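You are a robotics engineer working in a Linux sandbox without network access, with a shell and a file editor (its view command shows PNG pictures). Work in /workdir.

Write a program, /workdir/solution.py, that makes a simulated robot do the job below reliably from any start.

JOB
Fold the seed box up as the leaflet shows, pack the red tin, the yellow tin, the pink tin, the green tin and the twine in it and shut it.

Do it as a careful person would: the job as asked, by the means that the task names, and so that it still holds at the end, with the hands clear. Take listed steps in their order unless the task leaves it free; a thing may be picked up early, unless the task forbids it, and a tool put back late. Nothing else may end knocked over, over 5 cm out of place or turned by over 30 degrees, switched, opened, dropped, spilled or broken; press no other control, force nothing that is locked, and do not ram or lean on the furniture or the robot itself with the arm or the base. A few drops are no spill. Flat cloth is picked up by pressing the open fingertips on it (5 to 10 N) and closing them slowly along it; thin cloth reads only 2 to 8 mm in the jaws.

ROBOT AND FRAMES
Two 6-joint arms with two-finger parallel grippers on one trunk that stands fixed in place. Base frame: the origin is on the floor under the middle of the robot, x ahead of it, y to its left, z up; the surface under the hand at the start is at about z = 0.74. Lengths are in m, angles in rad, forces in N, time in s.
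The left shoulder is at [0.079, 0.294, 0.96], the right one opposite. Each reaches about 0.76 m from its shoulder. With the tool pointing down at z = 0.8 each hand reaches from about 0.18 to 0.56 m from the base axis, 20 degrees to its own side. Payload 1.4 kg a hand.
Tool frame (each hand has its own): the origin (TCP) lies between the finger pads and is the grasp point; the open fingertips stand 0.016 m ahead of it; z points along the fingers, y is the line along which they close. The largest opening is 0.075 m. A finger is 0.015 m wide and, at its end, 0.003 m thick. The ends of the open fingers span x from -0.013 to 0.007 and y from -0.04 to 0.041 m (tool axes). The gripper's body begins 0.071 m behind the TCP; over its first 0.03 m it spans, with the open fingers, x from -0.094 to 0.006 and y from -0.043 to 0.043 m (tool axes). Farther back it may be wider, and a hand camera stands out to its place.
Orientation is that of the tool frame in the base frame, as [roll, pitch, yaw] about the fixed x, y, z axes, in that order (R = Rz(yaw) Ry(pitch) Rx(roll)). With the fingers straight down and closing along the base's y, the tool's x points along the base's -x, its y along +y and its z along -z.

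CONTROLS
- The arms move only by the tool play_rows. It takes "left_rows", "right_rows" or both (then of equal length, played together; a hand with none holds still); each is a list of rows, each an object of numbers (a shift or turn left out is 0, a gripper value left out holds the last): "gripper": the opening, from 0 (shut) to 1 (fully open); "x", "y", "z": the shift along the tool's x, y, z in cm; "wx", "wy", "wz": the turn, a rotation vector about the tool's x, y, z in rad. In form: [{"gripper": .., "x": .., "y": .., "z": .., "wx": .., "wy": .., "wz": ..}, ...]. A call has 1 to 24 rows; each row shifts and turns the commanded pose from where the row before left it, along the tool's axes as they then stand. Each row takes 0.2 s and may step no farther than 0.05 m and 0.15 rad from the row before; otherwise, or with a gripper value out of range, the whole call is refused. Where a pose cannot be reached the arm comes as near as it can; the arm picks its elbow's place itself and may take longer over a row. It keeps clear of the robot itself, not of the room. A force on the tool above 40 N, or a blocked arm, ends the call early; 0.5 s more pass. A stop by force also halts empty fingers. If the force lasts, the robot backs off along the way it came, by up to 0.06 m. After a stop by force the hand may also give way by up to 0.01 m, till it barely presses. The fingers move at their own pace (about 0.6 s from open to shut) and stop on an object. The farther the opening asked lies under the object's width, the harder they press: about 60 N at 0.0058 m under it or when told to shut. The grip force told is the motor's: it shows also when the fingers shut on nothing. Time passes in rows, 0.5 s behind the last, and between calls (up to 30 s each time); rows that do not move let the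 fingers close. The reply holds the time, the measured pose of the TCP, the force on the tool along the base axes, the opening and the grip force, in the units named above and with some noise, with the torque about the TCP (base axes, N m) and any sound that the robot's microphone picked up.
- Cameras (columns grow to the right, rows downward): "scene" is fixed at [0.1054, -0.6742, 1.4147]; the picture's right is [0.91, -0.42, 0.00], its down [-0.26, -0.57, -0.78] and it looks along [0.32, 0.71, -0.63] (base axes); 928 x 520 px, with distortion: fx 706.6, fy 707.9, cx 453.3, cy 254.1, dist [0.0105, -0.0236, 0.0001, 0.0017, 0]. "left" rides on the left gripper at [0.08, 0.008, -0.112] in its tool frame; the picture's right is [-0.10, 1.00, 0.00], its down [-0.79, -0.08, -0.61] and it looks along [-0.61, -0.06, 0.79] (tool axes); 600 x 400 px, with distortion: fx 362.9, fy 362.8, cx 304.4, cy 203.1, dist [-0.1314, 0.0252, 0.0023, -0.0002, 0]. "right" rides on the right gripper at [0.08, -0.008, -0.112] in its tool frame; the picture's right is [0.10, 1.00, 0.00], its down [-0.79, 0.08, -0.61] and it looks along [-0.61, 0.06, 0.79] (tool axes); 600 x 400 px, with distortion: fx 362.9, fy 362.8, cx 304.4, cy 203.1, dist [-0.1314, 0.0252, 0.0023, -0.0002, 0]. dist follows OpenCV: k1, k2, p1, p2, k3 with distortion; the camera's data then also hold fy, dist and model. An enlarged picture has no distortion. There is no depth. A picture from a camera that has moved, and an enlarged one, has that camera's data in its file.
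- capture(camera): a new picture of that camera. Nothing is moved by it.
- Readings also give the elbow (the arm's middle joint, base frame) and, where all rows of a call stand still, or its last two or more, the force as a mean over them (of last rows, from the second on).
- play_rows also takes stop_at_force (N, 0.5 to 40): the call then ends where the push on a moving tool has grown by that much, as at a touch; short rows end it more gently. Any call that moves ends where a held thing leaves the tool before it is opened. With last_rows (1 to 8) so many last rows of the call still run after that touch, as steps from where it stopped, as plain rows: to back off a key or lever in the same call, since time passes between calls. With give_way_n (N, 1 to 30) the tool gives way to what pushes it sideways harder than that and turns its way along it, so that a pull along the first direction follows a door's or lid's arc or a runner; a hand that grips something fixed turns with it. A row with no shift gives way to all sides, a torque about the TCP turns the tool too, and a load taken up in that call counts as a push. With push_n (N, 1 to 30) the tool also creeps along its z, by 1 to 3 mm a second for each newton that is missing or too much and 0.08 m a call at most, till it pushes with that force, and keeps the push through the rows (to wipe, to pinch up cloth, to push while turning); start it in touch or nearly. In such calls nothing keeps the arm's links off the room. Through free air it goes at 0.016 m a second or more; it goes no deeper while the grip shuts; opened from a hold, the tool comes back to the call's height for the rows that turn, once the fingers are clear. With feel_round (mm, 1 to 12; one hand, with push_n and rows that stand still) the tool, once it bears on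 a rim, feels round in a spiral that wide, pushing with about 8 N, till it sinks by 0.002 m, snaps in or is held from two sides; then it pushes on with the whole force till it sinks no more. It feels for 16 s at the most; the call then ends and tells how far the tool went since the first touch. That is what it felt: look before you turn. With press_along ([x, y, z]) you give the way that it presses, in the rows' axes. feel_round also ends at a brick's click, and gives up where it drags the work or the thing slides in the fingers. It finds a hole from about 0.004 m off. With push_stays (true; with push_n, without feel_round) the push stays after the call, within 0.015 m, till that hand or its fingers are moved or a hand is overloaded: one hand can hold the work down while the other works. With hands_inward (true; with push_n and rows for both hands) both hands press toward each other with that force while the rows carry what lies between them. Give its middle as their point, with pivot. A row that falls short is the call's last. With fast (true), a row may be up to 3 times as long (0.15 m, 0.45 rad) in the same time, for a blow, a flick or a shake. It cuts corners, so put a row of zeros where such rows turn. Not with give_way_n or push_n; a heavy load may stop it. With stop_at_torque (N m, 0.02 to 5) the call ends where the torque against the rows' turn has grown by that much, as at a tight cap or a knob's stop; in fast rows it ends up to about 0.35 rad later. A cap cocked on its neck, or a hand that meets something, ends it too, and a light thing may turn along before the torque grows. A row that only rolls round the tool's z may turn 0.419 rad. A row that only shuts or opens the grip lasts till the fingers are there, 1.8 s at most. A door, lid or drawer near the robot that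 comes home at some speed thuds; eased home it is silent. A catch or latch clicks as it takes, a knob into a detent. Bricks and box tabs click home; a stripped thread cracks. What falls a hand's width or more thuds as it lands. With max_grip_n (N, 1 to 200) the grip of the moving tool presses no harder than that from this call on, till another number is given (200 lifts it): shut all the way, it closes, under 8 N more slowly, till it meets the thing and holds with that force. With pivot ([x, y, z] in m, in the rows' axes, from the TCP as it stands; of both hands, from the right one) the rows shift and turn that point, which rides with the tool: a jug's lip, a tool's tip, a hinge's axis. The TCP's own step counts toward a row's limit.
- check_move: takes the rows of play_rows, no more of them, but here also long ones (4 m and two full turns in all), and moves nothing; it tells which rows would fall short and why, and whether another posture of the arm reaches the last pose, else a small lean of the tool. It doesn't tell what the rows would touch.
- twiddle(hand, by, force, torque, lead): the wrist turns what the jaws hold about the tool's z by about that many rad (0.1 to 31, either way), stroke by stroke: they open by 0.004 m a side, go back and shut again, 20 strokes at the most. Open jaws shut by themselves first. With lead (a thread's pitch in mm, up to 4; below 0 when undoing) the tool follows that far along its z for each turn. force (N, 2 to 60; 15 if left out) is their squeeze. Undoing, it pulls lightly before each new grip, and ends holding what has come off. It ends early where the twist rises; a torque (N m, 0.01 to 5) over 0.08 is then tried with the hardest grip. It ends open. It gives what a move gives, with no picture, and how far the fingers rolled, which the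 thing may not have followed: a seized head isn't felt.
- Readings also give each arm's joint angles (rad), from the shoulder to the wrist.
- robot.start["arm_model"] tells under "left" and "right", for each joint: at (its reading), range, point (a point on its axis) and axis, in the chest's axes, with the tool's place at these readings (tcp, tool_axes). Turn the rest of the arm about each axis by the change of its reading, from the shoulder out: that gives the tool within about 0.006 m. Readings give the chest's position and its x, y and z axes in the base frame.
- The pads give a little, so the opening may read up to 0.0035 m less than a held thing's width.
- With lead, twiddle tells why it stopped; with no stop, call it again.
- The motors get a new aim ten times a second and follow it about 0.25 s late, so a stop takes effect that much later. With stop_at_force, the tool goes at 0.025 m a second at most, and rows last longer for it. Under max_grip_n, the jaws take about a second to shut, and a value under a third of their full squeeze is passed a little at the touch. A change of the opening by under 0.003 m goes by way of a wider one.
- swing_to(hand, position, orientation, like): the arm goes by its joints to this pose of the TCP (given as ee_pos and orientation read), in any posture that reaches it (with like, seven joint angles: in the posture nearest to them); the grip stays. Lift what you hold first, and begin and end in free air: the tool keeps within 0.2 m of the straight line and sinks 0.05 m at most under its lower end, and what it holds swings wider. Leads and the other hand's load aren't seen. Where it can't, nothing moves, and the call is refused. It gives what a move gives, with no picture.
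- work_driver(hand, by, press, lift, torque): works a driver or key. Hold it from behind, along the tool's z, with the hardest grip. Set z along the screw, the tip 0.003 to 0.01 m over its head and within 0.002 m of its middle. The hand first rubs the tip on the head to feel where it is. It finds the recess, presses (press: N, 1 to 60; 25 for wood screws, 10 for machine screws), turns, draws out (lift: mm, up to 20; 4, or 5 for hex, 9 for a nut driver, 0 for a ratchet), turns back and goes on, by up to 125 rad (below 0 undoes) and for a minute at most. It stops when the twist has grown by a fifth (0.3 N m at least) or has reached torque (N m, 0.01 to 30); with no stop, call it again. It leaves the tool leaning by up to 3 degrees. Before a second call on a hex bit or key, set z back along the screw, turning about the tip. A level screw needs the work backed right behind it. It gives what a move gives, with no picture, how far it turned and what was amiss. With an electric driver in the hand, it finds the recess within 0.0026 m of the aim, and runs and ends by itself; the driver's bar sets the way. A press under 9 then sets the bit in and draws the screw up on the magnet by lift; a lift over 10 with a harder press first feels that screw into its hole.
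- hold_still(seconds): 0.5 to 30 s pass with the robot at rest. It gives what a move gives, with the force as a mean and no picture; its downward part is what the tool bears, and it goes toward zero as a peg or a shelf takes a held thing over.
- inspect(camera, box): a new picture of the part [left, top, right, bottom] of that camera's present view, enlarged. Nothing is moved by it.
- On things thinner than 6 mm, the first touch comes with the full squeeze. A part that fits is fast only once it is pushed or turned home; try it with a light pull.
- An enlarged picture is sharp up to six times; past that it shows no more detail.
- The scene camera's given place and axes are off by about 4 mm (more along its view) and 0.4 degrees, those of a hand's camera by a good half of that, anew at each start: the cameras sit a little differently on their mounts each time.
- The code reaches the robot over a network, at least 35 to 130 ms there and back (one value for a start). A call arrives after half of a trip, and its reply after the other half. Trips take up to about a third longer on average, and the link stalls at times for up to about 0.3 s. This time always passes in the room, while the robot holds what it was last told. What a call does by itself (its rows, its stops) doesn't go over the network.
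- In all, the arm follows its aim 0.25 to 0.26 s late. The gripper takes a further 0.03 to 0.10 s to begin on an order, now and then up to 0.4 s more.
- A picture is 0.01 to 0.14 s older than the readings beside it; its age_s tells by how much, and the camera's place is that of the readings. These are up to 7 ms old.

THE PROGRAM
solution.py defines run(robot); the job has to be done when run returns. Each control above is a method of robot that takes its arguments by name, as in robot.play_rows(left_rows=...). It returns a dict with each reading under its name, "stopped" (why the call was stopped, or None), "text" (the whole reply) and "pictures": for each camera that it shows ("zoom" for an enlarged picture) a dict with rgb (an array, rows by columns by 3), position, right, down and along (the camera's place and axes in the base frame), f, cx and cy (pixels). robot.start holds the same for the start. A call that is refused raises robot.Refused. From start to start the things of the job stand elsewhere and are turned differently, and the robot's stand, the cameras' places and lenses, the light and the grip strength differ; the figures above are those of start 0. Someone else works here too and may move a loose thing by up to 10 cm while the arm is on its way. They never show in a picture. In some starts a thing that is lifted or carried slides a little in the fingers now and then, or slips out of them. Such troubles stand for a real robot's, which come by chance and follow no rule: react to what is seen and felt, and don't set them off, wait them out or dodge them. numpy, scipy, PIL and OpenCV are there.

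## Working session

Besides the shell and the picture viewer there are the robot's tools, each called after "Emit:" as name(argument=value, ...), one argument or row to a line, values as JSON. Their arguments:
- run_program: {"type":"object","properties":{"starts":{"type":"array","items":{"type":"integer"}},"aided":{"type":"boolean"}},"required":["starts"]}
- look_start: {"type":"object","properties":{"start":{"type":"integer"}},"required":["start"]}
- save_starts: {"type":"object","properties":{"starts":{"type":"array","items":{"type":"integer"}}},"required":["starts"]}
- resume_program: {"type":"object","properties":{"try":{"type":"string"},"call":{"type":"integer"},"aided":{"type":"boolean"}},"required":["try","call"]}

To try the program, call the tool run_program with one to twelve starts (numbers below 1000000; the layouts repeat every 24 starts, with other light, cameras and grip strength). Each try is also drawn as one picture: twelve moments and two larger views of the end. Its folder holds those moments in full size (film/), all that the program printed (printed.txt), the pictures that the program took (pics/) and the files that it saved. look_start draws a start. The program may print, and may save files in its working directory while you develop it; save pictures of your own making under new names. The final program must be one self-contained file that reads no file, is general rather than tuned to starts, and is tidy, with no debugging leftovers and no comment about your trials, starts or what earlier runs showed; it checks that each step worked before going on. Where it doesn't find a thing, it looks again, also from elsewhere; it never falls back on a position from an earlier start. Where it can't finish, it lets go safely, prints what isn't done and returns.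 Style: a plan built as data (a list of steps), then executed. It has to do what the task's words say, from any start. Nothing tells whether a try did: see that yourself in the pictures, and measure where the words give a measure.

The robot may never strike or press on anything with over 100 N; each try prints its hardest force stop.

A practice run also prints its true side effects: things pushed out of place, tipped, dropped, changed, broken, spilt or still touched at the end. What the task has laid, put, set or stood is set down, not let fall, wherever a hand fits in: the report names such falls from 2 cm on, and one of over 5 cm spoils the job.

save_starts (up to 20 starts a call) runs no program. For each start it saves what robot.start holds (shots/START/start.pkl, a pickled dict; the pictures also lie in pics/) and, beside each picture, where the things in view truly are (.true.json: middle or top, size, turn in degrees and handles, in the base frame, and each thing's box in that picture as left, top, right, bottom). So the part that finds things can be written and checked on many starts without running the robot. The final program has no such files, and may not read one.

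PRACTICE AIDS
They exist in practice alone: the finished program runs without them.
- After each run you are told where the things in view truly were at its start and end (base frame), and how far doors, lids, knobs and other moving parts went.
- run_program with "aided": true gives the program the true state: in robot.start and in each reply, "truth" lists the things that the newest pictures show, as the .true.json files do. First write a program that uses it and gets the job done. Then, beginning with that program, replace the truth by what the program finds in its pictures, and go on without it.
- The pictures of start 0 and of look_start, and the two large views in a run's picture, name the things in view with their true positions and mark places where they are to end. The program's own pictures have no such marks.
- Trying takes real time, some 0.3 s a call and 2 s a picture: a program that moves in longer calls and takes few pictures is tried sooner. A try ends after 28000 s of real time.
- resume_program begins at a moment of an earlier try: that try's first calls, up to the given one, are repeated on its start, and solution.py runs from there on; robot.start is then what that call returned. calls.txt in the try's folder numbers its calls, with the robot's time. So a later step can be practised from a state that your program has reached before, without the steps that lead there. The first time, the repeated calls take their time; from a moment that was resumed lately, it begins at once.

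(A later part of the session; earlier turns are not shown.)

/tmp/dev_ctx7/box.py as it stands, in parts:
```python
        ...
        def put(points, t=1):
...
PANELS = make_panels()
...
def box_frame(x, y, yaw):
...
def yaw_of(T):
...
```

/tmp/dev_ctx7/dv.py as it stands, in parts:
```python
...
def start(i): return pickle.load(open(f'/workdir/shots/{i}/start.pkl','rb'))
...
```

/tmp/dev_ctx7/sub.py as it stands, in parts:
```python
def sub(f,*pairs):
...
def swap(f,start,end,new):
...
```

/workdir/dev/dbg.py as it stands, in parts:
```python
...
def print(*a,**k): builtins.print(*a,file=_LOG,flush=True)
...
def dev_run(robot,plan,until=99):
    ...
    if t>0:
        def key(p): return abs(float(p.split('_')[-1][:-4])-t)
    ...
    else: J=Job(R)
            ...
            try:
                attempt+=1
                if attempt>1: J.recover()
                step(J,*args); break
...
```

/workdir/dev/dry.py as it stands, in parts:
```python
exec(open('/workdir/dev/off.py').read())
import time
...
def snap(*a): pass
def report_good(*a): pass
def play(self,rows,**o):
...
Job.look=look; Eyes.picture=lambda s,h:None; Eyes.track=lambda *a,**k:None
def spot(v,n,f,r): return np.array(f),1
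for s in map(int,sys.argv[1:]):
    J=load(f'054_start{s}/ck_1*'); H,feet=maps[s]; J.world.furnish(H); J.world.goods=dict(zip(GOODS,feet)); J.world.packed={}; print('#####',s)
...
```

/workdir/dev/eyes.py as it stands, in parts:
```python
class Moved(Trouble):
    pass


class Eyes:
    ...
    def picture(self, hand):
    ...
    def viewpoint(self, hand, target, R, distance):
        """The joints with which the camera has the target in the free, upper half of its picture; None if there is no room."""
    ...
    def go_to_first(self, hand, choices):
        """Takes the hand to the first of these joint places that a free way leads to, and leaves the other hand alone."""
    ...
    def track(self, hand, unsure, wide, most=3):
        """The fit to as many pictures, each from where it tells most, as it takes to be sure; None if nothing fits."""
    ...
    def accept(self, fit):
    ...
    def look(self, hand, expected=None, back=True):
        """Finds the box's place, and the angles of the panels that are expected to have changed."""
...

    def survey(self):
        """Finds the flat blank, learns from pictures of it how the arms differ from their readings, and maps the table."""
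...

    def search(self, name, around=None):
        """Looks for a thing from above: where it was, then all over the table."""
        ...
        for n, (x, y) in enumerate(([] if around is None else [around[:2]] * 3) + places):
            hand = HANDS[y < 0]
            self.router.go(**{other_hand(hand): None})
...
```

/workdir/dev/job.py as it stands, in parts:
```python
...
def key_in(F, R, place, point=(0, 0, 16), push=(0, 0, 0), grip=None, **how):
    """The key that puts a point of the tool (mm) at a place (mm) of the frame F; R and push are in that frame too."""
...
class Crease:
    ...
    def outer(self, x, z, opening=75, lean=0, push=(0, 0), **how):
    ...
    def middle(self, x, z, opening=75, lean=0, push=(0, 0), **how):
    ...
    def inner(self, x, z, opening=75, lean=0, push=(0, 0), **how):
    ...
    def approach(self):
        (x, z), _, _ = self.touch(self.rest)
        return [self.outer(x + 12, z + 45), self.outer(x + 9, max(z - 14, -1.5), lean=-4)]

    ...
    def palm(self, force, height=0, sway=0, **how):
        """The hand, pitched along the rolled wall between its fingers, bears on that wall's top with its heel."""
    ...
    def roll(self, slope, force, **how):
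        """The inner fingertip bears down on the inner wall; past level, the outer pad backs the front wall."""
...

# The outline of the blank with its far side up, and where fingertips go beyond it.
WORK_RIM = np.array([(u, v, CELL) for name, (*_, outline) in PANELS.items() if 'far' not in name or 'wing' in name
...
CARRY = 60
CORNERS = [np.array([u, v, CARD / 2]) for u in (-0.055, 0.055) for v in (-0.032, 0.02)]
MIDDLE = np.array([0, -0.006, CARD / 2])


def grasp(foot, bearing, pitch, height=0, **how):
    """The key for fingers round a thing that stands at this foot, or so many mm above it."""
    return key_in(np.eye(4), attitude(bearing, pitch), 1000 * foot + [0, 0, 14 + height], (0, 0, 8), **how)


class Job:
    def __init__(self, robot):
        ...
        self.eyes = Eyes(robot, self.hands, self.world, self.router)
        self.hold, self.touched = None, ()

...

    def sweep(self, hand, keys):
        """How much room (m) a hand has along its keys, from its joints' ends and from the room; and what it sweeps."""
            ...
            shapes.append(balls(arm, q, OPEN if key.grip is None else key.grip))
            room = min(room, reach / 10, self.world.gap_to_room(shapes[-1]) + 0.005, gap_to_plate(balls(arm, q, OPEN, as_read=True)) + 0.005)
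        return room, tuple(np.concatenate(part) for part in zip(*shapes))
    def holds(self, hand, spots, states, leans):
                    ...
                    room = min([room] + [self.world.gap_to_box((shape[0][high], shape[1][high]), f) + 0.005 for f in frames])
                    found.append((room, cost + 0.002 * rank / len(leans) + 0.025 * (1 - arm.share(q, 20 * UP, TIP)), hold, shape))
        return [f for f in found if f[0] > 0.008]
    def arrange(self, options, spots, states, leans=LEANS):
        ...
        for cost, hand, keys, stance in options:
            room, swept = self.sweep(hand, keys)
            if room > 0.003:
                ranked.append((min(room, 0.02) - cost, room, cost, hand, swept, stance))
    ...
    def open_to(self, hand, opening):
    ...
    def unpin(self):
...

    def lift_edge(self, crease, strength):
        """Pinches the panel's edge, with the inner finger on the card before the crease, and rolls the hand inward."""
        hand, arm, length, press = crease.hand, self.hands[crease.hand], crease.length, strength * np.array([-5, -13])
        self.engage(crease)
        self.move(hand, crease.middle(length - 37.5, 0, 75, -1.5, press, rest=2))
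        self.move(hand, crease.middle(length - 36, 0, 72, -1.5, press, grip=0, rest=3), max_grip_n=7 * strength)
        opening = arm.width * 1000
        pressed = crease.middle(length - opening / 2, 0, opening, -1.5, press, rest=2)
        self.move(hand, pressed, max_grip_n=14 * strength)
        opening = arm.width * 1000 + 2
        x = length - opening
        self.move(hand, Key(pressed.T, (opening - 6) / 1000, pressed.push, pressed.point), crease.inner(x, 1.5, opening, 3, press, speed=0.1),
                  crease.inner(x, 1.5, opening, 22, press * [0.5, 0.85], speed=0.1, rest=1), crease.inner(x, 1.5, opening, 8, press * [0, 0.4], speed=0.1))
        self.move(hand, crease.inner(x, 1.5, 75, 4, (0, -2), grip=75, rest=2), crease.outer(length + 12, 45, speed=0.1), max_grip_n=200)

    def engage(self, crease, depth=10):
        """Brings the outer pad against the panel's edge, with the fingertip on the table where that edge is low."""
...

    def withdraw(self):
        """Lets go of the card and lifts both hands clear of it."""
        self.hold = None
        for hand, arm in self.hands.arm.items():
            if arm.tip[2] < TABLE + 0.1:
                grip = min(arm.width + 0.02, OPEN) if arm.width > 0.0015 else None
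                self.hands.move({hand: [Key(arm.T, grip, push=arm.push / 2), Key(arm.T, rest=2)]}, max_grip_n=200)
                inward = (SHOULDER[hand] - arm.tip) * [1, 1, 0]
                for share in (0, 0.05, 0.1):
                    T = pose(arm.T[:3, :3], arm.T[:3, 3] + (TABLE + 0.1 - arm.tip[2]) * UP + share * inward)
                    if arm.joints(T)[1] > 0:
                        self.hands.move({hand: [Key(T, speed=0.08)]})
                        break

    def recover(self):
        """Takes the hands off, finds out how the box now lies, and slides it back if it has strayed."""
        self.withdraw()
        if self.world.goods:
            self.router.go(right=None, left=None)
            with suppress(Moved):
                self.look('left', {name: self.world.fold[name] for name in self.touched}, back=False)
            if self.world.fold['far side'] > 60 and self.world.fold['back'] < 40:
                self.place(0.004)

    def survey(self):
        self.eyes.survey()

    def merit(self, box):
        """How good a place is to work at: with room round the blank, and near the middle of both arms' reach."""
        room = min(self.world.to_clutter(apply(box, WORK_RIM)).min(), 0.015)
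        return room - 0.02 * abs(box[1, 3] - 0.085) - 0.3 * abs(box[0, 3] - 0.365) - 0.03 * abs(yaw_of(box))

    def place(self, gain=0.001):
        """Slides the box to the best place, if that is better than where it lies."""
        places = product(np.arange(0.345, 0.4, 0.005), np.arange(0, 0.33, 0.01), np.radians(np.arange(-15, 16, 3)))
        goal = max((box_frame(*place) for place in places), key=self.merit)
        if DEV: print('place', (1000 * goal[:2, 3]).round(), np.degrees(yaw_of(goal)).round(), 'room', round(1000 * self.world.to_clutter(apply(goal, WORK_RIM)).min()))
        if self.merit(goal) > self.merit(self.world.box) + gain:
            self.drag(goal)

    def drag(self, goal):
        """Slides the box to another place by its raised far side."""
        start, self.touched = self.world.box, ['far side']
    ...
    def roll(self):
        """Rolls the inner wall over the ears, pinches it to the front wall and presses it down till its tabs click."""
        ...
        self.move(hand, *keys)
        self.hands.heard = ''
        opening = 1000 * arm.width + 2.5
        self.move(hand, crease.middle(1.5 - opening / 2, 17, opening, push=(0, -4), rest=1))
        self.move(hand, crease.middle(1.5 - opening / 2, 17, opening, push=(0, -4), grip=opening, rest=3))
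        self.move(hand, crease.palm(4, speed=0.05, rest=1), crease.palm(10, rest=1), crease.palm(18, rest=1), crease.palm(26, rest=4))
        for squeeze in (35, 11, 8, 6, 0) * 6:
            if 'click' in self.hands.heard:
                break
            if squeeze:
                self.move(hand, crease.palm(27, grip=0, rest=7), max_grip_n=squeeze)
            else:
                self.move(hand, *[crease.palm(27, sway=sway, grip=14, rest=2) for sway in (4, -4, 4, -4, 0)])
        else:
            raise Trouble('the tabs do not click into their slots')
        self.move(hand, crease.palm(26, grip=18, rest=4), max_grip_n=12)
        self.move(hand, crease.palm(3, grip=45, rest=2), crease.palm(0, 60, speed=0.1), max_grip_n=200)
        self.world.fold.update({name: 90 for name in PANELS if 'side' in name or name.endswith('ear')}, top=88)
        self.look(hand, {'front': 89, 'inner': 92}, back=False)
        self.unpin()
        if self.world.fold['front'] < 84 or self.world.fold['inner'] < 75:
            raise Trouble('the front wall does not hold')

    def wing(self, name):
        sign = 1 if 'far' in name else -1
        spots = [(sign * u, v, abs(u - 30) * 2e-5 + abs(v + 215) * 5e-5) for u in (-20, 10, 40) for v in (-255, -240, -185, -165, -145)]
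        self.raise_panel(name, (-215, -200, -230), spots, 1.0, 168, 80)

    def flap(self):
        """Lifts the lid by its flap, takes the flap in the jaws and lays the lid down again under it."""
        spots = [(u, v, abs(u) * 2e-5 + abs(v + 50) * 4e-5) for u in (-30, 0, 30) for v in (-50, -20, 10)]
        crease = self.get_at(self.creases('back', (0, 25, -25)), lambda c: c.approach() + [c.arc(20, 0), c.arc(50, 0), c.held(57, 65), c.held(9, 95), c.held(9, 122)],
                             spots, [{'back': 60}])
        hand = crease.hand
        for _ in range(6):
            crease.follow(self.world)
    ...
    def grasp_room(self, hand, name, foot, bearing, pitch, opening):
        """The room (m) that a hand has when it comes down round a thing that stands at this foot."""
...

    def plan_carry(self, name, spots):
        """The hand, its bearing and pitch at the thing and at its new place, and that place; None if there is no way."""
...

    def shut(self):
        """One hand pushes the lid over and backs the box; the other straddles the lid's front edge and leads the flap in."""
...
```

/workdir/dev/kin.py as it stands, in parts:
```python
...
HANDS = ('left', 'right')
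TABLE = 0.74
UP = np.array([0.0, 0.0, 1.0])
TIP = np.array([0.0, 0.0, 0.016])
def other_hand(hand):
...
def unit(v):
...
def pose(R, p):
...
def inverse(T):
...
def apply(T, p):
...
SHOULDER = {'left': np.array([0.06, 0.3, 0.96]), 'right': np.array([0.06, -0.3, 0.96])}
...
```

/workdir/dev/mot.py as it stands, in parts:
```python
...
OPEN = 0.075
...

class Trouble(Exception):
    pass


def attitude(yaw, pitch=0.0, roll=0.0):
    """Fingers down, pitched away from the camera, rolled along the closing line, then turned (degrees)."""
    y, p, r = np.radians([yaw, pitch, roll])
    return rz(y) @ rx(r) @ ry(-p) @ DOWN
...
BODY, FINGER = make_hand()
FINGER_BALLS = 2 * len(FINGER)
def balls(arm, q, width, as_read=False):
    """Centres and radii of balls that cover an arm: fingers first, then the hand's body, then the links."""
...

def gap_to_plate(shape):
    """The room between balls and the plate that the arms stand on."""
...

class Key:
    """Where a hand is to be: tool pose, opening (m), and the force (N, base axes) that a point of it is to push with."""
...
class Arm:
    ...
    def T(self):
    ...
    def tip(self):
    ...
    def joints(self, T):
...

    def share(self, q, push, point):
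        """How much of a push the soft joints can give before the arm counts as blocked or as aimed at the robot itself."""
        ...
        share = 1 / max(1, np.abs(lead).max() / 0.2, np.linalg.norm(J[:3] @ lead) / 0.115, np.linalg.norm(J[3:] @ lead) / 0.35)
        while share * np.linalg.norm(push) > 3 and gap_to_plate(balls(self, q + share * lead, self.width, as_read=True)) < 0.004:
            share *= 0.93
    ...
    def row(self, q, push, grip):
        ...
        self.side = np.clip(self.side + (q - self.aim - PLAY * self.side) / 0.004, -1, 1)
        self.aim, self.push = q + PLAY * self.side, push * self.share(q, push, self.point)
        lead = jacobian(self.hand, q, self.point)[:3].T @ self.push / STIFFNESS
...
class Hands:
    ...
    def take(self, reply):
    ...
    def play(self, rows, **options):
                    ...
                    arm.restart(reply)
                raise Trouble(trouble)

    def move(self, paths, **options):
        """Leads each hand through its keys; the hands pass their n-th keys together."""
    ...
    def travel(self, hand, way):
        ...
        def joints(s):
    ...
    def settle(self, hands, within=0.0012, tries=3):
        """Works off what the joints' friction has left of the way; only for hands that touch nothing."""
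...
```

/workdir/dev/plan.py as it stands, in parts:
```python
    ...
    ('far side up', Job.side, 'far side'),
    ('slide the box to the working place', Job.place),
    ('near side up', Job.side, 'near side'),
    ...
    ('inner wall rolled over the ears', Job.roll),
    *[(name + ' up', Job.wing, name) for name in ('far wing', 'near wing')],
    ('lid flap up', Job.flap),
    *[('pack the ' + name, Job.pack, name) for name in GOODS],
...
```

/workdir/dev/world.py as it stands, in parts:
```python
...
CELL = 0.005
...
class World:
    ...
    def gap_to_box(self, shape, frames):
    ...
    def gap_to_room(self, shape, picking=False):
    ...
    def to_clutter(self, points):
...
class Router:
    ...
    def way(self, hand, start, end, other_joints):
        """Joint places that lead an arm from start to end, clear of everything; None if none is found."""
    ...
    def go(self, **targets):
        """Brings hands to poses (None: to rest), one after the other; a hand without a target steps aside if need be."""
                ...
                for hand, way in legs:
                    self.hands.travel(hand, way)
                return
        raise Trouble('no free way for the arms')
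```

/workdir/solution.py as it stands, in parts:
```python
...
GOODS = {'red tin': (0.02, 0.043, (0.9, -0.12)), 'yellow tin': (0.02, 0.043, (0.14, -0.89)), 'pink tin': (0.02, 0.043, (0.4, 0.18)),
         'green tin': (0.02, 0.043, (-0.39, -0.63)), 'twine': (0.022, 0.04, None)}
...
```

View /tmp/a.png

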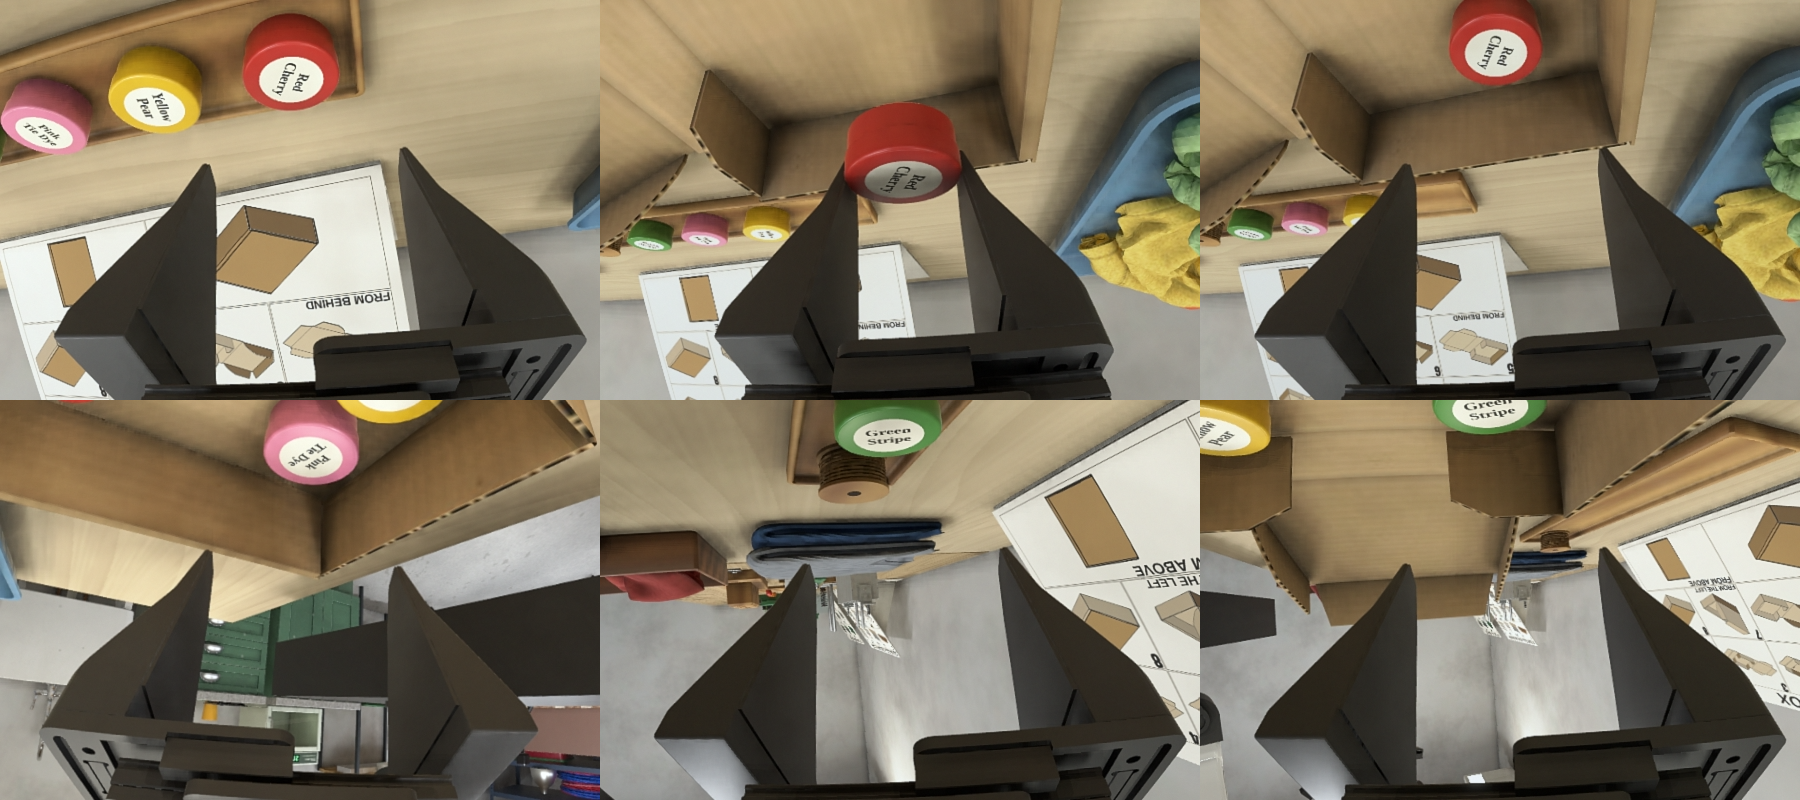

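```bash
cd /workdir; cp -r dev /tmp/dev_ctx9a; cat > /tmp/e.py <<'E'
import sys; sys.path.insert(0,'/workdir/dev')
from sub import *
swap('mot.py','def gap_to_plate','class Key','''def gap_to_robot(shape):
    """The room between an arm and the plate and columns that the arms stand on, less the distance that the robot keeps."""
    centres, radii = shape
    plate = np.hypot(np.maximum(centres[:, 0] - 0.16, 0), np.maximum(centres[:, 2] - 0.85, 0)) - radii - 0.008
    columns = cdist(centres[:, :2], [place[:2] for place in SHOULDER.values()]).min(1) - radii - 0.07
    return min(plate.min(), columns[:FINGER_BALLS + len(BODY)].min())


''')
sub('mot.py','def share(self, q, push, point):','def share(self, q, push, point, width):','gap_to_plate(balls(self, q + share * lead, self.width, as_read=True)) < 0.004','gap_to_robot(balls(self, q + share * lead, width, as_read=True)) < 0.003',
 'self.share(q, push, self.point)','self.share(q, push, self.point, self.width)',
 '''class Trouble(Exception):
    pass
''','''class Trouble(Exception):
    """A step has not worked."""


class Short(Trouble):
    """The robot has not gone all the way, for its own sake."""
''','raise Trouble(trouble)',"raise (Trouble if reply['stopped'] else Short)(trouble)")
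sub('world.py','gap_to_plate','gap_to_robot')
sub('eyes.py','''class Moved(Trouble):
    pass''','''class Moved(Trouble):
    """A thing is not where it was."""''','''            if way:
                self.hands.travel(hand, way)
                return True
''','''            if way:
                with suppress(Short):
                    self.hands.travel(hand, way)
                    return True
''','HANDS[y < 0]',"'right' if y < 0 else 'left'",
'''    def search(self''','''    def sight(self, hand, name, foot, bearing):
        """Where a thing stands, by a close look at the place where it should be, or else by a search."""
        choices = [self.viewpoint(hand, foot + 0.02 * UP, attitude(bearing, pitch), distance)
                   for pitch, distance in product((8, 18, 28), (0.21, 0.25, 0.3))]
        seen = self.go_to_first(hand, [q for q in choices if q is not None]) and spot(self.picture(hand), name, foot, 0.03)
        if DEV: report_good(self, name, seen or None)
        return seen[0] if seen else self.search(name, foot)

    def search(self''')
sub('job.py','gap_to_plate(balls(arm, q, OPEN, as_read=True)) + 0.005','gap_to_robot(balls(arm, q, OPEN, as_read=True))','arm.share(q, 20 * UP, TIP)','arm.share(q, -20 * UP, TIP, 0.0)',
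 'self.outer(x + 9, max(z - 14, -1.5), lean=-4)]','self.outer(x + 9, max(z - 14, -1.5), lean=-6)]',
 'self.hold, self.touched = None, ()','self.hold, self.touched, self.setbacks = None, (), 0',
 '''    def sweep(self''','''    def whim(self):
        """A cost by chance, so that a step that has gone wrong is tried in another way."""
        return 0.003 * self.setbacks * self.eyes.chance.random()

    def sweep(self''',
 'found.append((room, cost + 0.002','found.append((room, cost + self.whim() + 0.002',
 '''            room, swept = self.sweep(hand, keys)
''','''            (room, swept), cost = self.sweep(hand, keys), cost + self.whim()
''')
swap('job.py','    def lift_edge','    def engage','''    def lift_edge(self, crease, strength):
        """Pinches the panel's edge, with the inner finger on the card before the crease, and rolls the hand inward."""
        hand, arm, length, press = crease.hand, self.hands[crease.hand], crease.length, strength * np.array([-6, -17])
        self.engage(crease)
        self.move(hand, crease.middle(length - 37.5, 0, 75, -1.5, press, rest=2))
        self.move(hand, crease.middle(length - 36, 0, 72, -1.5, press, grip=0, rest=2), max_grip_n=7 * strength)
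        for leans, squeeze in (((-1, 2), 9), ((12, 22), 13)):
            opening = arm.width * 1000 + 1
            self.move(hand, *[crease.inner(length - opening, 1.5, opening, lean, press, speed=0.1) for lean in leans], max_grip_n=squeeze * strength)
        x, opening = length - opening, arm.width * 1000
        self.move(hand, crease.inner(x, 1.5, opening, 8, press * [0, 0.4], grip=opening, speed=0.1))
        self.move(hand, crease.inner(x, 1.5, 75, 4, (0, -2), grip=75, rest=2), crease.outer(length + 12, 45, speed=0.1), max_grip_n=200)

''')
swap('job.py','# The outline of the blank','LEANS =','''# The outline of the blank with its far side up, and where fingertips go beyond it at the walls and at the lid.
BLANK = [(u, v, CELL) for name, (*_, outline) in PANELS.items() if 'far' not in name or 'wing' in name
         for a, b in zip(outline, np.roll(outline, -1, 0)) for u, v in np.linspace(a, b, 6)]
RIMS = {'walls': np.array(BLANK + [(0, 0.21, CELL), (0.115, 0.135, CELL), (0.115, -0.135, CELL), (0, -0.34, CELL)]),
        'lid': np.array([p for p in BLANK if p[1] < 0.08] + [(0, 0.13, CELL), (0, -0.34, CELL), (0.16, -0.215, CELL)])}
''')
swap('job.py','    def withdraw','    def survey','''    def withdraw(self):
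        """Lets go of the card and lifts both hands clear of it, the one that pins it last."""
        order, self.hold = sorted(HANDS, key=lambda hand: self.hands[hand].width < 0.0015), None
        for hand, arm in zip(order, map(self.hands.arm.get, order)):
            if arm.tip[2] < TABLE + 0.1:
                grip = min(arm.width + 0.02, OPEN) if arm.width > 0.0015 else None
                with suppress(Trouble):
                    self.hands.move({hand: [Key(arm.T, grip, push=arm.push / 2), Key(arm.T, rest=2)]}, max_grip_n=200)
                inward, away = ((SHOULDER[hand] - arm.tip) * [1, 1, 0], unit(arm.tip - self.hands[other_hand(hand)].tip) * [1, 1, 0])
                for shift in (0 * UP, 0.05 * inward, 0.1 * inward, 0.03 * away, [0.03, 0, 0]):
                    with suppress(Trouble):
                        self.hands.move({hand: [Key(pose(arm.T[:3, :3], arm.T[:3, 3] + (TABLE + 0.1 - arm.tip[2]) * UP + shift), speed=0.08)]})
                        break

    def recover(self):
        """Takes the hands off, finds out how the box now lies, and slides it back if it has strayed."""
        self.withdraw()
        if self.world.goods:
            self.router.go(right=None, left=None)
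            with suppress(Moved):
                self.look('left', {name: self.world.fold[name] for name in self.touched}, back=False)
            if self.work and self.world.fold['back'] < 40:
                self.place(self.work, 0.005)

''')
swap('job.py','    def merit','    def drag','''    def merit(self, box):
        """How good a place is to work at: with room round the card, and near the middle of both arms' reach."""
        room = min(self.world.to_clutter(apply(box, RIMS[self.work])).min(), 0.009)
        return room - 0.02 * abs(box[1, 3] - 0.085) - 0.3 * abs(box[0, 3] - 0.375) - 0.03 * abs(yaw_of(box))

    def place(self, work, gain=0.002):
        """Slides the box to the best place for the work on its walls or its lid, if that is better than where it lies."""
        self.work = work
        places = product(np.arange(0.345, 0.4, 0.005), np.arange(0, 0.33, 0.01), np.radians(np.arange(-15, 16, 3)))
        goal = max((box_frame(*place) for place in places), key=self.merit)
        if DEV: print('place', (1000 * goal[:2, 3]).round(), np.degrees(yaw_of(goal)).round(), 'room', round(1000 * self.world.to_clutter(apply(goal, RIMS[work])).min()), 'gain', round(1000 * (self.merit(goal) - self.merit(self.world.box)), 1))
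        if self.merit(goal) > self.merit(self.world.box) + gain:
            self.drag(goal)

''')
sub('job.py','self.hold, self.touched, self.setbacks = None, (), 0','self.hold, self.work, self.touched, self.setbacks = None, None, (), 0')
swap('job.py',"        self.hands.heard = ''\n","    def wing",'''        self.hands.heard = ''
        for _ in range(5):
            if self.seat(crease):
                break
        self.move(hand, crease.palm(26, grip=18, rest=4), max_grip_n=12)
        self.move(hand, crease.palm(3, grip=45, rest=2), crease.palm(0, 60, speed=0.1), max_grip_n=200)
        if 'click' not in self.hands.heard:
            self.world.fold.update(front=60, top=40, inner=75)
            raise Trouble('the tabs do not click into their slots')
        self.world.fold.update({name: 90 for name in PANELS if 'side' in name or name.endswith('ear')}, top=88)
        self.look(hand, {'front': 89, 'inner': 92}, back=False)
        self.unpin()
        if self.world.fold['front'] < 84 or self.world.fold['inner'] < 75:
            raise Trouble('the front wall does not hold')

    def seat(self, crease):
        """Pinches the rolled wall flat, presses on its top and eases the pinch; tells whether the tabs have clicked."""
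        hand, arm = crease.hand, self.hands[crease.hand]
        self.move(hand, crease.middle(-3.5, 17, 10, push=(0, -3), grip=0, speed=0.06, rest=6), max_grip_n=55)
        opening = 1000 * arm.width + 3
        self.move(hand, crease.middle(1.5 - opening / 2, 17, opening, push=(0, -4), grip=opening, rest=3))
        self.move(hand, crease.palm(4, speed=0.05, rest=1), crease.palm(10, rest=1), crease.palm(18, rest=1), crease.palm(26, rest=4))
        for squeeze in (35, 11, 8, 6, 0) * 2:
            if 'click' in self.hands.heard:
                return True
            if squeeze:
                self.move(hand, crease.palm(27, grip=0, rest=7), max_grip_n=squeeze)
            else:
                self.move(hand, *[crease.palm(27, sway=sway, grip=14, rest=2) for sway in (4, -4, 4, -4, 0)])
        if 'click' not in self.hands.heard:
            self.move(hand, crease.palm(3, grip=14, rest=2))
        return 'click' in self.hands.heard

''')
swap('job.py','def grasp(','class Job','''def grasp(foot, bearing, pitch, height=0, **how):
    """The key for fingers round a thing that stands at this foot, or so many mm above it."""
    return key_in(np.eye(4), attitude(bearing, pitch), 1000 * foot + [0, 0, 14 + height], (0, 0, 8), **how)


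''')
sub('job.py','MIDDLE = np','TIN_RIM = np.array([[0.018 * c, 0.018 * s, 0.004] for c, s in map(cos_sin, range(0, 360, 45))])\nMIDDLE = np')
swap('job.py','    def plan_carry','    def shut','''    def plan_carry(self, name, spots, pitches):
        """The hand, its bearing and pitch at the thing and at its new place, and that place; None if there is no way."""
        foot, best = self.world.feet()[name], (0.0, None)

        def stance(hand, foot, pitch, opening):
            natural = np.degrees(np.arctan2(*(foot - SHOULDER[hand])[1::-1]))
            return max((min(self.grasp_room(hand, name, foot, natural + turn, pitch, opening), 0.008) - 1e-5 * abs(turn) - self.whim() / 3, natural + turn, pitch)
                       for turn in range(-90, 91, 15))
        for hand, pitch in product(HANDS, pitches):
            room, *take = stance(hand, foot, pitch, 60)
            for rank, place in enumerate(spots):
                cost = 2e-4 * rank + 2e-5 * abs(pitch - 20)
                if room - cost > best[0]:
                    there, *put = stance(hand, apply(self.world.box, place), pitch, 44)
                    best = max(best, (min(room, there) - cost, (hand, take, put, place)), key=lambda b: b[0])
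        if DEV: print('carry', name, round(1000 * best[0], 1), best[1] and f'{best[1][0]} {np.round(best[1][1])} {np.round(best[1][2])} {1000 * best[1][3][:2]}')
        return best[1] if best[0] > 0.003 else None

    def carry_over(self, hand, start, end):
        """Takes a held thing from over one place to over another, as low as the box allows; both are (foot, bearing, pitch)."""
        arm, frames, ways = self.hands[hand], self.world.frames(), []
        gate = apply(self.world.box, [0.15, 0.01, 0])
        for rise, feet in product((12, 30, 50, 70), ([start[0], end[0]], [start[0], gate, end[0]])):
            lengths = np.r_[0, np.cumsum(np.linalg.norm(np.diff(feet, axis=0), axis=1))]
            keys, room = [], 0.014
            for length in np.linspace(0, lengths[-1], 3 + int(lengths[-1] / 0.03))[1:]:
                foot = np.array([np.interp(length, lengths, part) for part in np.transpose(feet)])
                height = CARRY + rise * min(1, length / 0.03, (lengths[-1] - length) / 0.03)
                keys.append(grasp(foot, np.interp(length, lengths[[0, -1]], (start[1], end[1])), start[2], height, speed=0.15))
                q, reach = arm.joints(keys[-1].T)
                hand_shape, thing = balls(arm, q, arm.width), (foot + height / 1000 * UP + TIN_RIM, 0.004)
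                room = min(room, reach / 2, self.world.gap_to_box(hand_shape, frames), self.world.gap_to_box(thing, frames), self.world.gap_to_room(hand_shape))
            ways.append((room - 5e-5 * rise - 0.005 * lengths[-1], keys))
        if DEV: print('way', [round(1000 * w[0]) for w in ways])
        self.move(hand, *max(ways, key=lambda way: way[0])[1])

    def pick_up(self, hand, name, foot, *stance):
        self.router.go(**{hand: grasp(foot, *stance, CARRY).T})
        self.move(hand, grasp(foot, *stance, 45, grip=60, speed=0.08), grasp(foot, *stance, 24, speed=0.05))
        self.hands.settle([hand], within=0.0015, tries=2)
        self.move(hand, grasp(foot, *stance, 5, speed=0.04))
        self.hands.settle([hand], within=0.0015, tries=1)
        self.move(hand, grasp(foot, *stance, speed=0.02))
        self.move(hand, grasp(foot, *stance, grip=0, rest=6), max_grip_n=40)
        if abs(self.hands[hand].width + 0.001 - GOODS[name][1]) > 0.004:
            raise Trouble(f'the {name} is not in the fingers')
        self.move(hand, grasp(foot, *stance, 15, speed=0.04), grasp(foot, *stance, CARRY, speed=0.08))

    def set_down(self, hand, foot, *stance):
        self.move(hand, grasp(foot, *stance, 28, speed=0.06))
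        self.hands.settle([hand], within=0.002, tries=1)
        self.move(hand, grasp(foot, *stance, 6, speed=0.04), grasp(foot, *stance, -1, speed=0.02), grasp(foot, *stance, -1, push=(0, 0, -3), rest=2))
        self.move(hand, grasp(foot, *stance, -1, push=(0, 0, -1), grip=50, rest=3), grasp(foot, *stance, 25, speed=0.05),
                  grasp(foot, *stance, CARRY + 10, speed=0.1), grasp(foot, *stance, CARRY + 10, grip=75, rest=2), max_grip_n=200)

    def carry(self, name, hand, take, put, place):
        """Looks closely at a thing, picks it up and sets it down in the box; if the box has strayed, puts the thing back."""
        arm, before = self.hands[hand], self.world.feet()[name]
        self.open_to(hand, 75)
        self.router.go(**{other_hand(hand): None})
        foot = self.world.goods[name] = self.eyes.sight(hand, name, before, take[0])
        self.world.packed.pop(name, None)
        if np.linalg.norm(foot - before) > 0.012:
            raise Moved(f'the {name} has shifted')
        target = apply(self.world.box, place)
        self.pick_up(hand, name, foot, *take)
        try:
            self.carry_over(hand, (foot, *take), (target, *put))
            self.hands.settle([hand], within=0.003, tries=1)
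            fit = self.eyes.track(hand, [], False, most=1)
            if fit:
                self.eyes.accept(fit)
            else:
                self.look(other_hand(hand), back=False)
        except Trouble:
            here = np.r_[apply(arm.T, [0, 0, 0.008])[:2], foot[2]]
            if arm.width > 0.03 and self.hands.reading[hand + '_finger_force'] > 10:
                self.router.go(**{other_hand(hand): None})
                self.carry_over(hand, (here, *put), (foot, *take))
                self.set_down(hand, foot, *take)
            else:
                self.world.goods[name] = here
            raise
        target = self.world.goods[name] = apply(self.world.box, place)
        self.set_down(hand, target, *put)
        self.world.goods[name] = self.eyes.sight(hand, name, target, put[0])
        place = apply(inverse(self.world.box), self.world.goods[name])
        if abs(place[0]) > 0.066 or not -0.048 < place[1] < 0.034:
            raise Trouble(f'the {name} is not well inside the box')
        self.world.packed[name] = place

    def pack(self, name):
        """Brings a thing to a free corner of the box, by way of its middle if need be; the last one stays there."""
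        self.touched = []
        for _ in range(2):
            taken = np.array([place for other, place in self.world.packed.items() if other != name] + [np.ones(3)])
            corners = [place for place in CORNERS if cdist([place], taken).min() > 0.035]
            direct = corners and self.plan_carry(name, corners, (20, 28, 36, 12, 44))
            plan = direct or self.plan_carry(name, [MIDDLE], (20, 28, 36, 12, 44, 52))
            if not plan:
                raise Trouble(f'the hands cannot bring the {name} into the box')
            self.carry(name, *plan)
            if direct or not corners:
                break

''')
sub('plan.py',"('slide the box to the working place', Job.place)","('slide the box to where its walls can be folded', Job.place, 'walls')",
 "    *[(name + ' up', Job.wing, name) for name in ('far wing', 'near wing')],\n","    ('near wing up', Job.wing, 'near wing'),\n    ('slide the box to where its lid can be folded', Job.place, 'lid'),\n    ('far wing up', Job.wing, 'far wing'),\n")
sub('dbg.py','attempt+=1\n','J.setbacks=attempt; attempt+=1\n')
sub('dry.py',"def spot(v,n,f,r): return np.array(f),1","def spot(v,n,f,r): return np.array(f),1\nEyes.sight=lambda s,h,n,f,b:np.array(f)","def report_good","def report_good")
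E
python3 /tmp/e.py && dev/mk d1 && (timeout 560 python3 dev/dry.py 6 > /tmp/d6.txt 2>&1 & timeout 560 python3 dev/dry.py 4 > /tmp/d4.txt 2>&1; wait; cut -c1-200 /tmp/d6.txt /tmp/d4.txt)
```

```text
##### 6
far side up: arrange 0.0064 ['right', -25, -1, 30] [10, 50]
slide the box : place [360. 130.] 0.0 room 11 gain 17.0
near side up: arrange -0.005 ['left', 25, 1, -15] [20, -30]
far front ear : arrange 0.0196 ('left', -1, 0, 82) [0, -250]
near front ear: arrange 0.0198 ('left', -1, 0, 82) [60, -250]
far back ear i: arrange 0.0161 ('left', 1, 0, 90) [60, -250]
near back ear : arrange 0.0183 ('left', 1, 0, 82) [60, -250]
front wall up: arrange 0.0111 ['left', 0, 1, 0] [0, -50]
inner wall rol: arrange 0.0127 ['left', -55, 1, 0] [-30, -35]
near wing up: arrange -0.0059 ['left', -200, -1, 30] [-10, -255]
slide the box : place [375. 140.] -6.0 room 8 gain 9.5
far wing up: arrange -0.0015 ['right', -230, -1, 30] [-20, -145]
lid flap up: arrange 0.0154 ['right', -25, -1, 0] [0, -50]
pack the red t: carry red tin 7.4 right [21. 20.] [16. 20.] [-55.  20.]
way [0, -269, 9, -285, 10, -305, 9, -328]
pack the yello: carry yellow tin 7.1 right [57. 28.] [21. 28.] [55. 20.]
way [12, -122, 11, -138, 10, -158, 5, -181]
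pack the pink : carry pink tin 6.9 left [ 0. 44.] [-73.  44.] [ 55. -32.]
way [13, 12, 12, 11, 11, 10, 10, 9]
pack the green: carry green tin 4.7 left [-39.  44.] [-111.   44.] [-55. -32.]
way [12, 12, 11, 11, 10, 10, 9, 9]
pack the twine: carry twine 8.0 left [-17.  20.] [-28.  20.] [ 0. -6.]
way [12, 12, 12, 12, 11, 11, 10, 10]
lid over and f: 
##### 4
far side up: arrange 0.008 ['left', 25, -1, 0] [-20, -50]
slide the box : place [375. 240.] 6.0 room 12 gain 3.2
near side up: arrange 0.0038 ['left', 25, -1, 15] [-40, -50]
far front ear : arrange 0.0198 ('left', -1, 0, 82) [-60, -250]
near front ear: arrange 0.0198 ('left', -1, 0, 82) [60, -250]
far back ear i: arrange 0.0169 ('left', 1, 0, 90) [-60, -250]
near back ear : arrange 0.0183 ('left', 1, 0, 82) [60, -250]
front wall up: arrange 0.0089 ['left', 0, 1, 0] [0, -50]
inner wall rol: arrange 0.0066 ['left', -55, 1, 0] [0, -50]
near wing up: arrange -0.0028 ['left', -200, -1, 30] [20, -240]
slide the box : place [375. 250.] 0.0 room 16 gain 8.5
far wing up: arrange -0.0 ['right', -230, -1, 30] [-20, -145]
lid flap up: arrange 0.0101 ['right', 0, -1, 30] [0, -50]
pack the red t: carry red tin 7.6 left [-4. 20.] [-22.  20.] [-55.  20.]
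way [12, 12, 11, 11, 10, 10, 9, 9]
pack the yello: carry yellow tin 7.6 left [-11.  20.] [-5. 20.] [55. 20.]
way [13, 13, 12, 12, 11, 11, 10, 10]
pack the pink : carry pink tin 5.5 left [-3. 44.] [-72.  44.] [ 55. -32.]
way [13, 12, 12, 11, 11, 10, 10, 9]
pack the green: carry green tin 4.0 left [-54.  36.] [-108.   36.] [-55. -32.]
way [12, 11, 11, 10, 10, 9, 9, 8]
pack the twine: carry twine 7.5 right [30. 36.] [75. 36.] [ 0. -6.]
way [-7, -347, 10, -360, 7, -377, -14, -396]
lid over and f: 
```

Emit:
run_program(
  starts=[0,1,2,3,4,5,6,7,8,9,10,11],
  aided=true,
)

```text
start 0: the program ran to its end; ended at 1044 s after 489 calls; force stops 0; side effects: swap box is still touched; picture: runs/058_start0/film.png
truly, at the start (base frame, m): seed box middle [0.29, 0.097, 0.741], turned 173.0 degrees; red tin middle [0.596, 0.084, 0.755], turned -31.0 degrees; seed box inside top [0.29, 0.095, 0.743], turned 173.0 degrees; yellow tin middle [0.595, 0.018, 0.755], turned -14.0 degrees; pink tin middle [0.593, -0.048, 0.755], turned 3.0 degrees; green tin middle [0.592, -0.114, 0.755], turned 20.0 degrees; twine middle [0.59, -0.18, 0.756], turned -91.0 degrees; hand towel middle [0.34, -0.266, 0.76]; seed box front wall middle [0.303, 0.198, 0.741], turned to -0.0 degrees (shut 90.0, open 0.0); seed box wall top middle [0.307, 0.227, 0.741], turned to 0.0 degrees (shut 90.0, open 0.0); seed box left lid wing middle [0.374, -0.118, 0.741], turned to 0.0 degrees (shut 90.0, open 0.0); seed box inner wall middle [0.311, 0.255, 0.741], turned to 0.0 degrees (shut 90.0, open 0.0); seed box left front ear middle [0.424, 0.183, 0.741], turned to -0.0 degrees (shut 90.0, open 0.0); seed box lid flap middle [0.252, -0.192, 0.741], turned to 0.0 degrees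 (shut 90.0, open 0.0); seed box lid middle [0.264, -0.101, 0.741], turned to -0.0 degrees (shut 90.0, open 0.0); seed box left side middle [0.411, 0.081, 0.741], turned to -0.0 degrees (shut 90.0, open 0.0)
truly, at the end (base frame, m): seed box middle [0.377, 0.131, 0.741], turned -173.0 degrees; red tin middle [0.599, 0.083, 0.755], turned -29.0 degrees; seed box inside top [0.377, 0.13, 0.743], turned -173.0 degrees; yellow tin middle [0.6, 0.017, 0.755], turned -12.0 degrees; pink tin middle [0.601, -0.049, 0.755], turned 5.0 degrees; green tin middle [0.602, -0.115, 0.755], turned 22.0 degrees; twine middle [0.604, -0.181, 0.756], turned -89.0 degrees; seed box back wall middle [0.39, 0.03, 0.741], turned to 0.1 degrees (shut 90.0, open 0.0); seed box inner wall middle [0.36, 0.264, 0.78], turned to 67.3 degrees (shut 90.0, open 0.0); seed box right back ear middle [0.306, 0.047, 0.776], turned to 87.7 degrees (shut 90.0, open 0.0); seed box left back ear middle [0.458, 0.067, 0.771], turned to 88.3 degrees (shut 90.0, open 0.0); seed box front wall middle [0.364, 0.232, 0.747], turned to 12.3 degrees (shut 90.0, open 0.0); seed box right front ear middle [0.288, 0.198, 0.777], turned to 82.1 degrees (shut 90.0, open 0.0); seed box wall top middle [0.36, 0.26, 0.754], turned to 8.9 degrees (shut 90.0, open 0.0); seed box left front ear middle [0.439, 0.213, 0.772], turned to 89.3 degrees (shut 90.0, open 0.0); seed box right side middle [0.271, 0.118, 0.765], turned to 66.3 degrees (shut 90.0, open 0.0)
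truly, parts that move: seed box front wall turns from 90 (shut) to 0 (open) degrees: -0 at the start, -1.5 to 92.4 on the way, 12.3 at the end; seed box wall top turns from 90 (shut) to 0 (open) degrees: 0 at the start, -0.8 to 55.5 on the way, 8.9 at the end; seed box left lid wing turns from 90 (shut) to 0 (open) degrees: 0 at the start, 0 to 0.1 on the way, 0.1 at the end; seed box inner wall turns from 90 (shut) to 0 (open) degrees: 0 at the start, -0.5 to 146 on the way, 67.3 at the end; seed box left front ear turns from 90 (shut) to 0 (open) degrees: -0 at the start, -2.4 to 151.8 on the way, 89.3 at the end; seed box lid flap turns from 90 (shut) to 0 (open) degrees: 0 at the start, 0 to 0.3 on the way, 0.2 at the end; seed box lid turns from 90 (shut) to 0 (open) degrees: -0 at the start, -0.1 to 1.7 on the way, -0 at the end; seed box left side turns from 90 (shut) to 0 (open) degrees: -0 at the start, -0 to 135.6 on the way, 91.9 at the end

start 1: the program ran to its end; ended at 1032 s after 504 calls; force stops 0; side effects: swap box is still touched; picture: runs/058_start1/film.png
truly, at the start (base frame, m): seed box middle [0.329, 0.241, 0.741], turned 154.0 degrees; red tin middle [0.625, 0.259, 0.755], turned -33.0 degrees; seed box inside top [0.328, 0.239, 0.743], turned 154.0 degrees; yellow tin middle [0.622, 0.194, 0.755], turned -16.0 degrees; pink tin middle [0.619, 0.128, 0.755], turned 1.0 degrees; green tin middle [0.615, 0.062, 0.755], turned 18.0 degrees; twine middle [0.612, -0.004, 0.756], turned -93.0 degrees; red sock middle [0.264, -0.369, 0.767]; dark wooden tray middle [0.328, -0.365, 0.76], turned -90.0 degrees; red sock middle [0.397, -0.365, 0.765]; seed box back wall middle [0.283, 0.149, 0.741], turned to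 -0.0 degrees (shut 90.0, open 0.0); seed box right side middle [0.219, 0.295, 0.741], turned to 0.0 degrees (shut 90.0, open 0.0); seed box front wall middle [0.374, 0.332, 0.741], turned to -0.0 degrees (shut 90.0, open 0.0); seed box left side middle [0.438, 0.186, 0.741], turned to 0.0 degrees (shut 90.0, open 0.0); seed box wall top middle [0.387, 0.358, 0.741], turned to -0.0 degrees (shut 90.0, open 0.0); seed box right front ear middle [0.265, 0.387, 0.741], turned to -0.0 degrees (shut 90.0, open 0.0)
truly, at the end (base frame, m): seed box middle [0.367, 0.239, 0.741], turned -179.0 degrees; red tin middle [0.625, 0.259, 0.755], turned -33.0 degrees; seed box inside top [0.367, 0.237, 0.743], turned -179.0 degrees; yellow tin middle [0.622, 0.194, 0.755], turned -16.0 degrees; pink tin middle [0.619, 0.128, 0.755], turned 1.0 degrees; green tin middle [0.615, 0.062, 0.755], turned 18.0 degrees; twine middle [0.612, -0.004, 0.756], turned -93.0 degrees; seed box back wall middle [0.369, 0.137, 0.741], turned to 0.1 degrees (shut 90.0, open 0.0); seed box inner wall middle [0.365, 0.37, 0.782], turned to 57.8 degrees (shut 90.0, open 0.0); seed box front wall middle [0.365, 0.341, 0.747], turned to 13.3 degrees (shut 90.0, open 0.0); seed box left back ear middle [0.441, 0.166, 0.772], turned to 87.7 degrees (shut 90.0, open 0.0); seed box right back ear middle [0.286, 0.163, 0.777], turned to 87.3 degrees (shut 90.0, open 0.0); seed box wall top middle [0.365, 0.368, 0.755], turned to 20.2 degrees (shut 90.0, open 0.0); seed box right front ear middle [0.282, 0.324, 0.776], turned to 63.5 degrees (shut 90.0, open 0.0); seed box left front ear middle [0.438, 0.314, 0.772], turned to 89.0 degrees (shut 90.0, open 0.0); seed box right side middle [0.259, 0.237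, 0.765], turned to 63.9 degrees (shut 90.0, open 0.0)
truly, parts that move: seed box back wall turns from 90 (shut) to 0 (open) degrees: -0 at the start, -1 to 0.8 on the way, 0.1 at the end; seed box right side turns from 90 (shut) to 0 (open) degrees: 0 at the start, 0 to 133.6 on the way, 63.9 at the end; seed box front wall turns from 90 (shut) to 0 (open) degrees: -0 at the start, -1.9 to 93.4 on the way, 13.3 at the end; seed box left side turns from 90 (shut) to 0 (open) degrees: 0 at the start, 0 to 134.4 on the way, 79 at the end; seed box wall top turns from 90 (shut) to 0 (open) degrees: -0 at the start, -1.2 to 56.3 on the way, 20.2 at the end; seed box right front ear turns from 90 (shut) to 0 (open) degrees: -0 at the start, -0.4 to 151.6 on the way, 63.5 at the end; seed box lid turns from 90 (shut) to 0 (open) degrees: -0 at the start, -0.1 to 1.1 on the way, 0 at the end; seed box left lid wing turns from 90 (shut) to 0 (open) degrees: 0 at the start, 0 to 0.2 on the way, 0.2 at the end

start 2: the program ran to its end; ended at 1011 s after 510 calls; force stops 1, the hardest at 40 N; side effects: swap box inner is still touched; swap box right front ear is still touched; swap box left front ear is still touched; picture: runs/058_start2/film.png
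truly, at the start (base frame, m): seed box middle [0.314, 0.003, 0.741], turned 151.0 degrees; red tin middle [0.561, -0.179, 0.755], turned 127.0 degrees; seed box inside top [0.313, 0.002, 0.743], turned 151.0 degrees; yellow tin middle [0.587, -0.118, 0.755], turned 144.0 degrees; pink tin middle [0.613, -0.057, 0.755], turned 161.0 degrees; green tin middle [0.638, 0.004, 0.755], turned 178.0 degrees; twine middle [0.664, 0.065, 0.756], turned 67.0 degrees; seed box left lid wing middle [0.312, -0.228, 0.741], turned to 0.0 degrees (shut 90.0, open 0.0); seed box front wall middle [0.364, 0.093, 0.741], turned to -0.0 degrees (shut 90.0, open 0.0); seed box wall top middle [0.378, 0.118, 0.741], turned to -0.0 degrees (shut 90.0, open 0.0); seed box left back ear middle [0.371, -0.145, 0.741], turned to 0.0 degrees (shut 90.0, open 0.0); seed box right front ear middle [0.257, 0.152, 0.741], turned to -0.0 degrees (shut 90.0, open 0.0); seed box inner wall middle [0.392, 0.143, 0.741], turned to -0.0 degrees (shut 90.0, open 0.0); seed box right side middle [0.207, 0.063, 0.741], turned to 0.0 degrees (shut 90.0, open 0.0); seed box lid middle [0.216, -0.171, 0.741], turned to -0.0 degrees (shut 90.0, open 0.0); seed box back wall middle [0.264, -0.086, 0.741], turned to -0.0 degrees (shut 90.0, open 0.0)
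truly, at the end (base frame, m): seed box middle [0.368, 0.048, 0.742], turned -175.0 degrees; red tin middle [0.569, -0.181, 0.755], turned 129.0 degrees; seed box inside top [0.368, 0.046, 0.743], turned -175.0 degrees; yellow tin middle [0.593, -0.12, 0.755], turned 146.0 degrees; pink tin middle [0.617, -0.058, 0.755], turned 163.0 degrees; green tin middle [0.641, 0.003, 0.755], turned 180.0 degrees; twine middle [0.665, 0.065, 0.756], turned 69.0 degrees; seed box right front ear middle [0.285, 0.115, 0.775], turned to 88.9 degrees (shut 90.0, open 0.0); seed box back wall middle [0.377, -0.054, 0.742], turned to -0.0 degrees (shut 90.0, open 0.0); seed box inner wall middle [0.358, 0.163, 0.761], turned to 114.0 degrees (shut 90.0, open 0.0); seed box front wall middle [0.359, 0.15, 0.741], turned to 0.0 degrees (shut 90.0, open 0.0); seed box wall top middle [0.357, 0.178, 0.743], turned to 23.8 degrees (shut 90.0, open 0.0); seed box right back ear middle [0.297, -0.033, 0.775], turned to 88.0 degrees (shut 90.0, open 0.0); seed box left back ear middle [0.446, -0.019, 0.771], turned to 88.8 degrees (shut 90.0, open 0.0); seed box right side middle [0.264, 0.039, 0.766], turned to 71.3 degrees (shut 90.0, open 0.0); seed box left side middle [0.468, 0.057, 0.767], turned to 82.3 degrees (shut 90.0, open 0.0)
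truly, parts that move: seed box left lid wing turns from 90 (shut) to 0 (open) degrees: 0 at the start, 0 to 0.1 on the way, 0.1 at the end; seed box front wall turns from 90 (shut) to 0 (open) degrees: -0 at the start, -5.2 to 93 on the way, 0 at the end; seed box wall top turns from 90 (shut) to 0 (open) degrees: -0 at the start, -1.5 to 57.4 on the way, 23.8 at the end; seed box left back ear turns from 90 (shut) to 0 (open) degrees: 0 at the start, -1 to 151.9 on the way, 88.8 at the end; seed box right front ear turns from 90 (shut) to 0 (open) degrees: -0 at the start, -2.1 to 151.8 on the way, 88.9 at the end; seed box inner wall turns from 90 (shut) to 0 (open) degrees: -0 at the start, -1.5 to 124.5 on the way, 114 at the end; seed box right side turns from 90 (shut) to 0 (open) degrees: 0 at the start, 0 to 135.4 on the way, 71.3 at the end; seed box lid turns from 90 (shut) to 0 (open) degrees: -0 at the start, -0.1 to 2.1 on the way, 0 at the end

start 3: the program ran to its end; ended at 1803 s after 816 calls; force stops 0; side effects: none; picture: runs/058_start3/film.png
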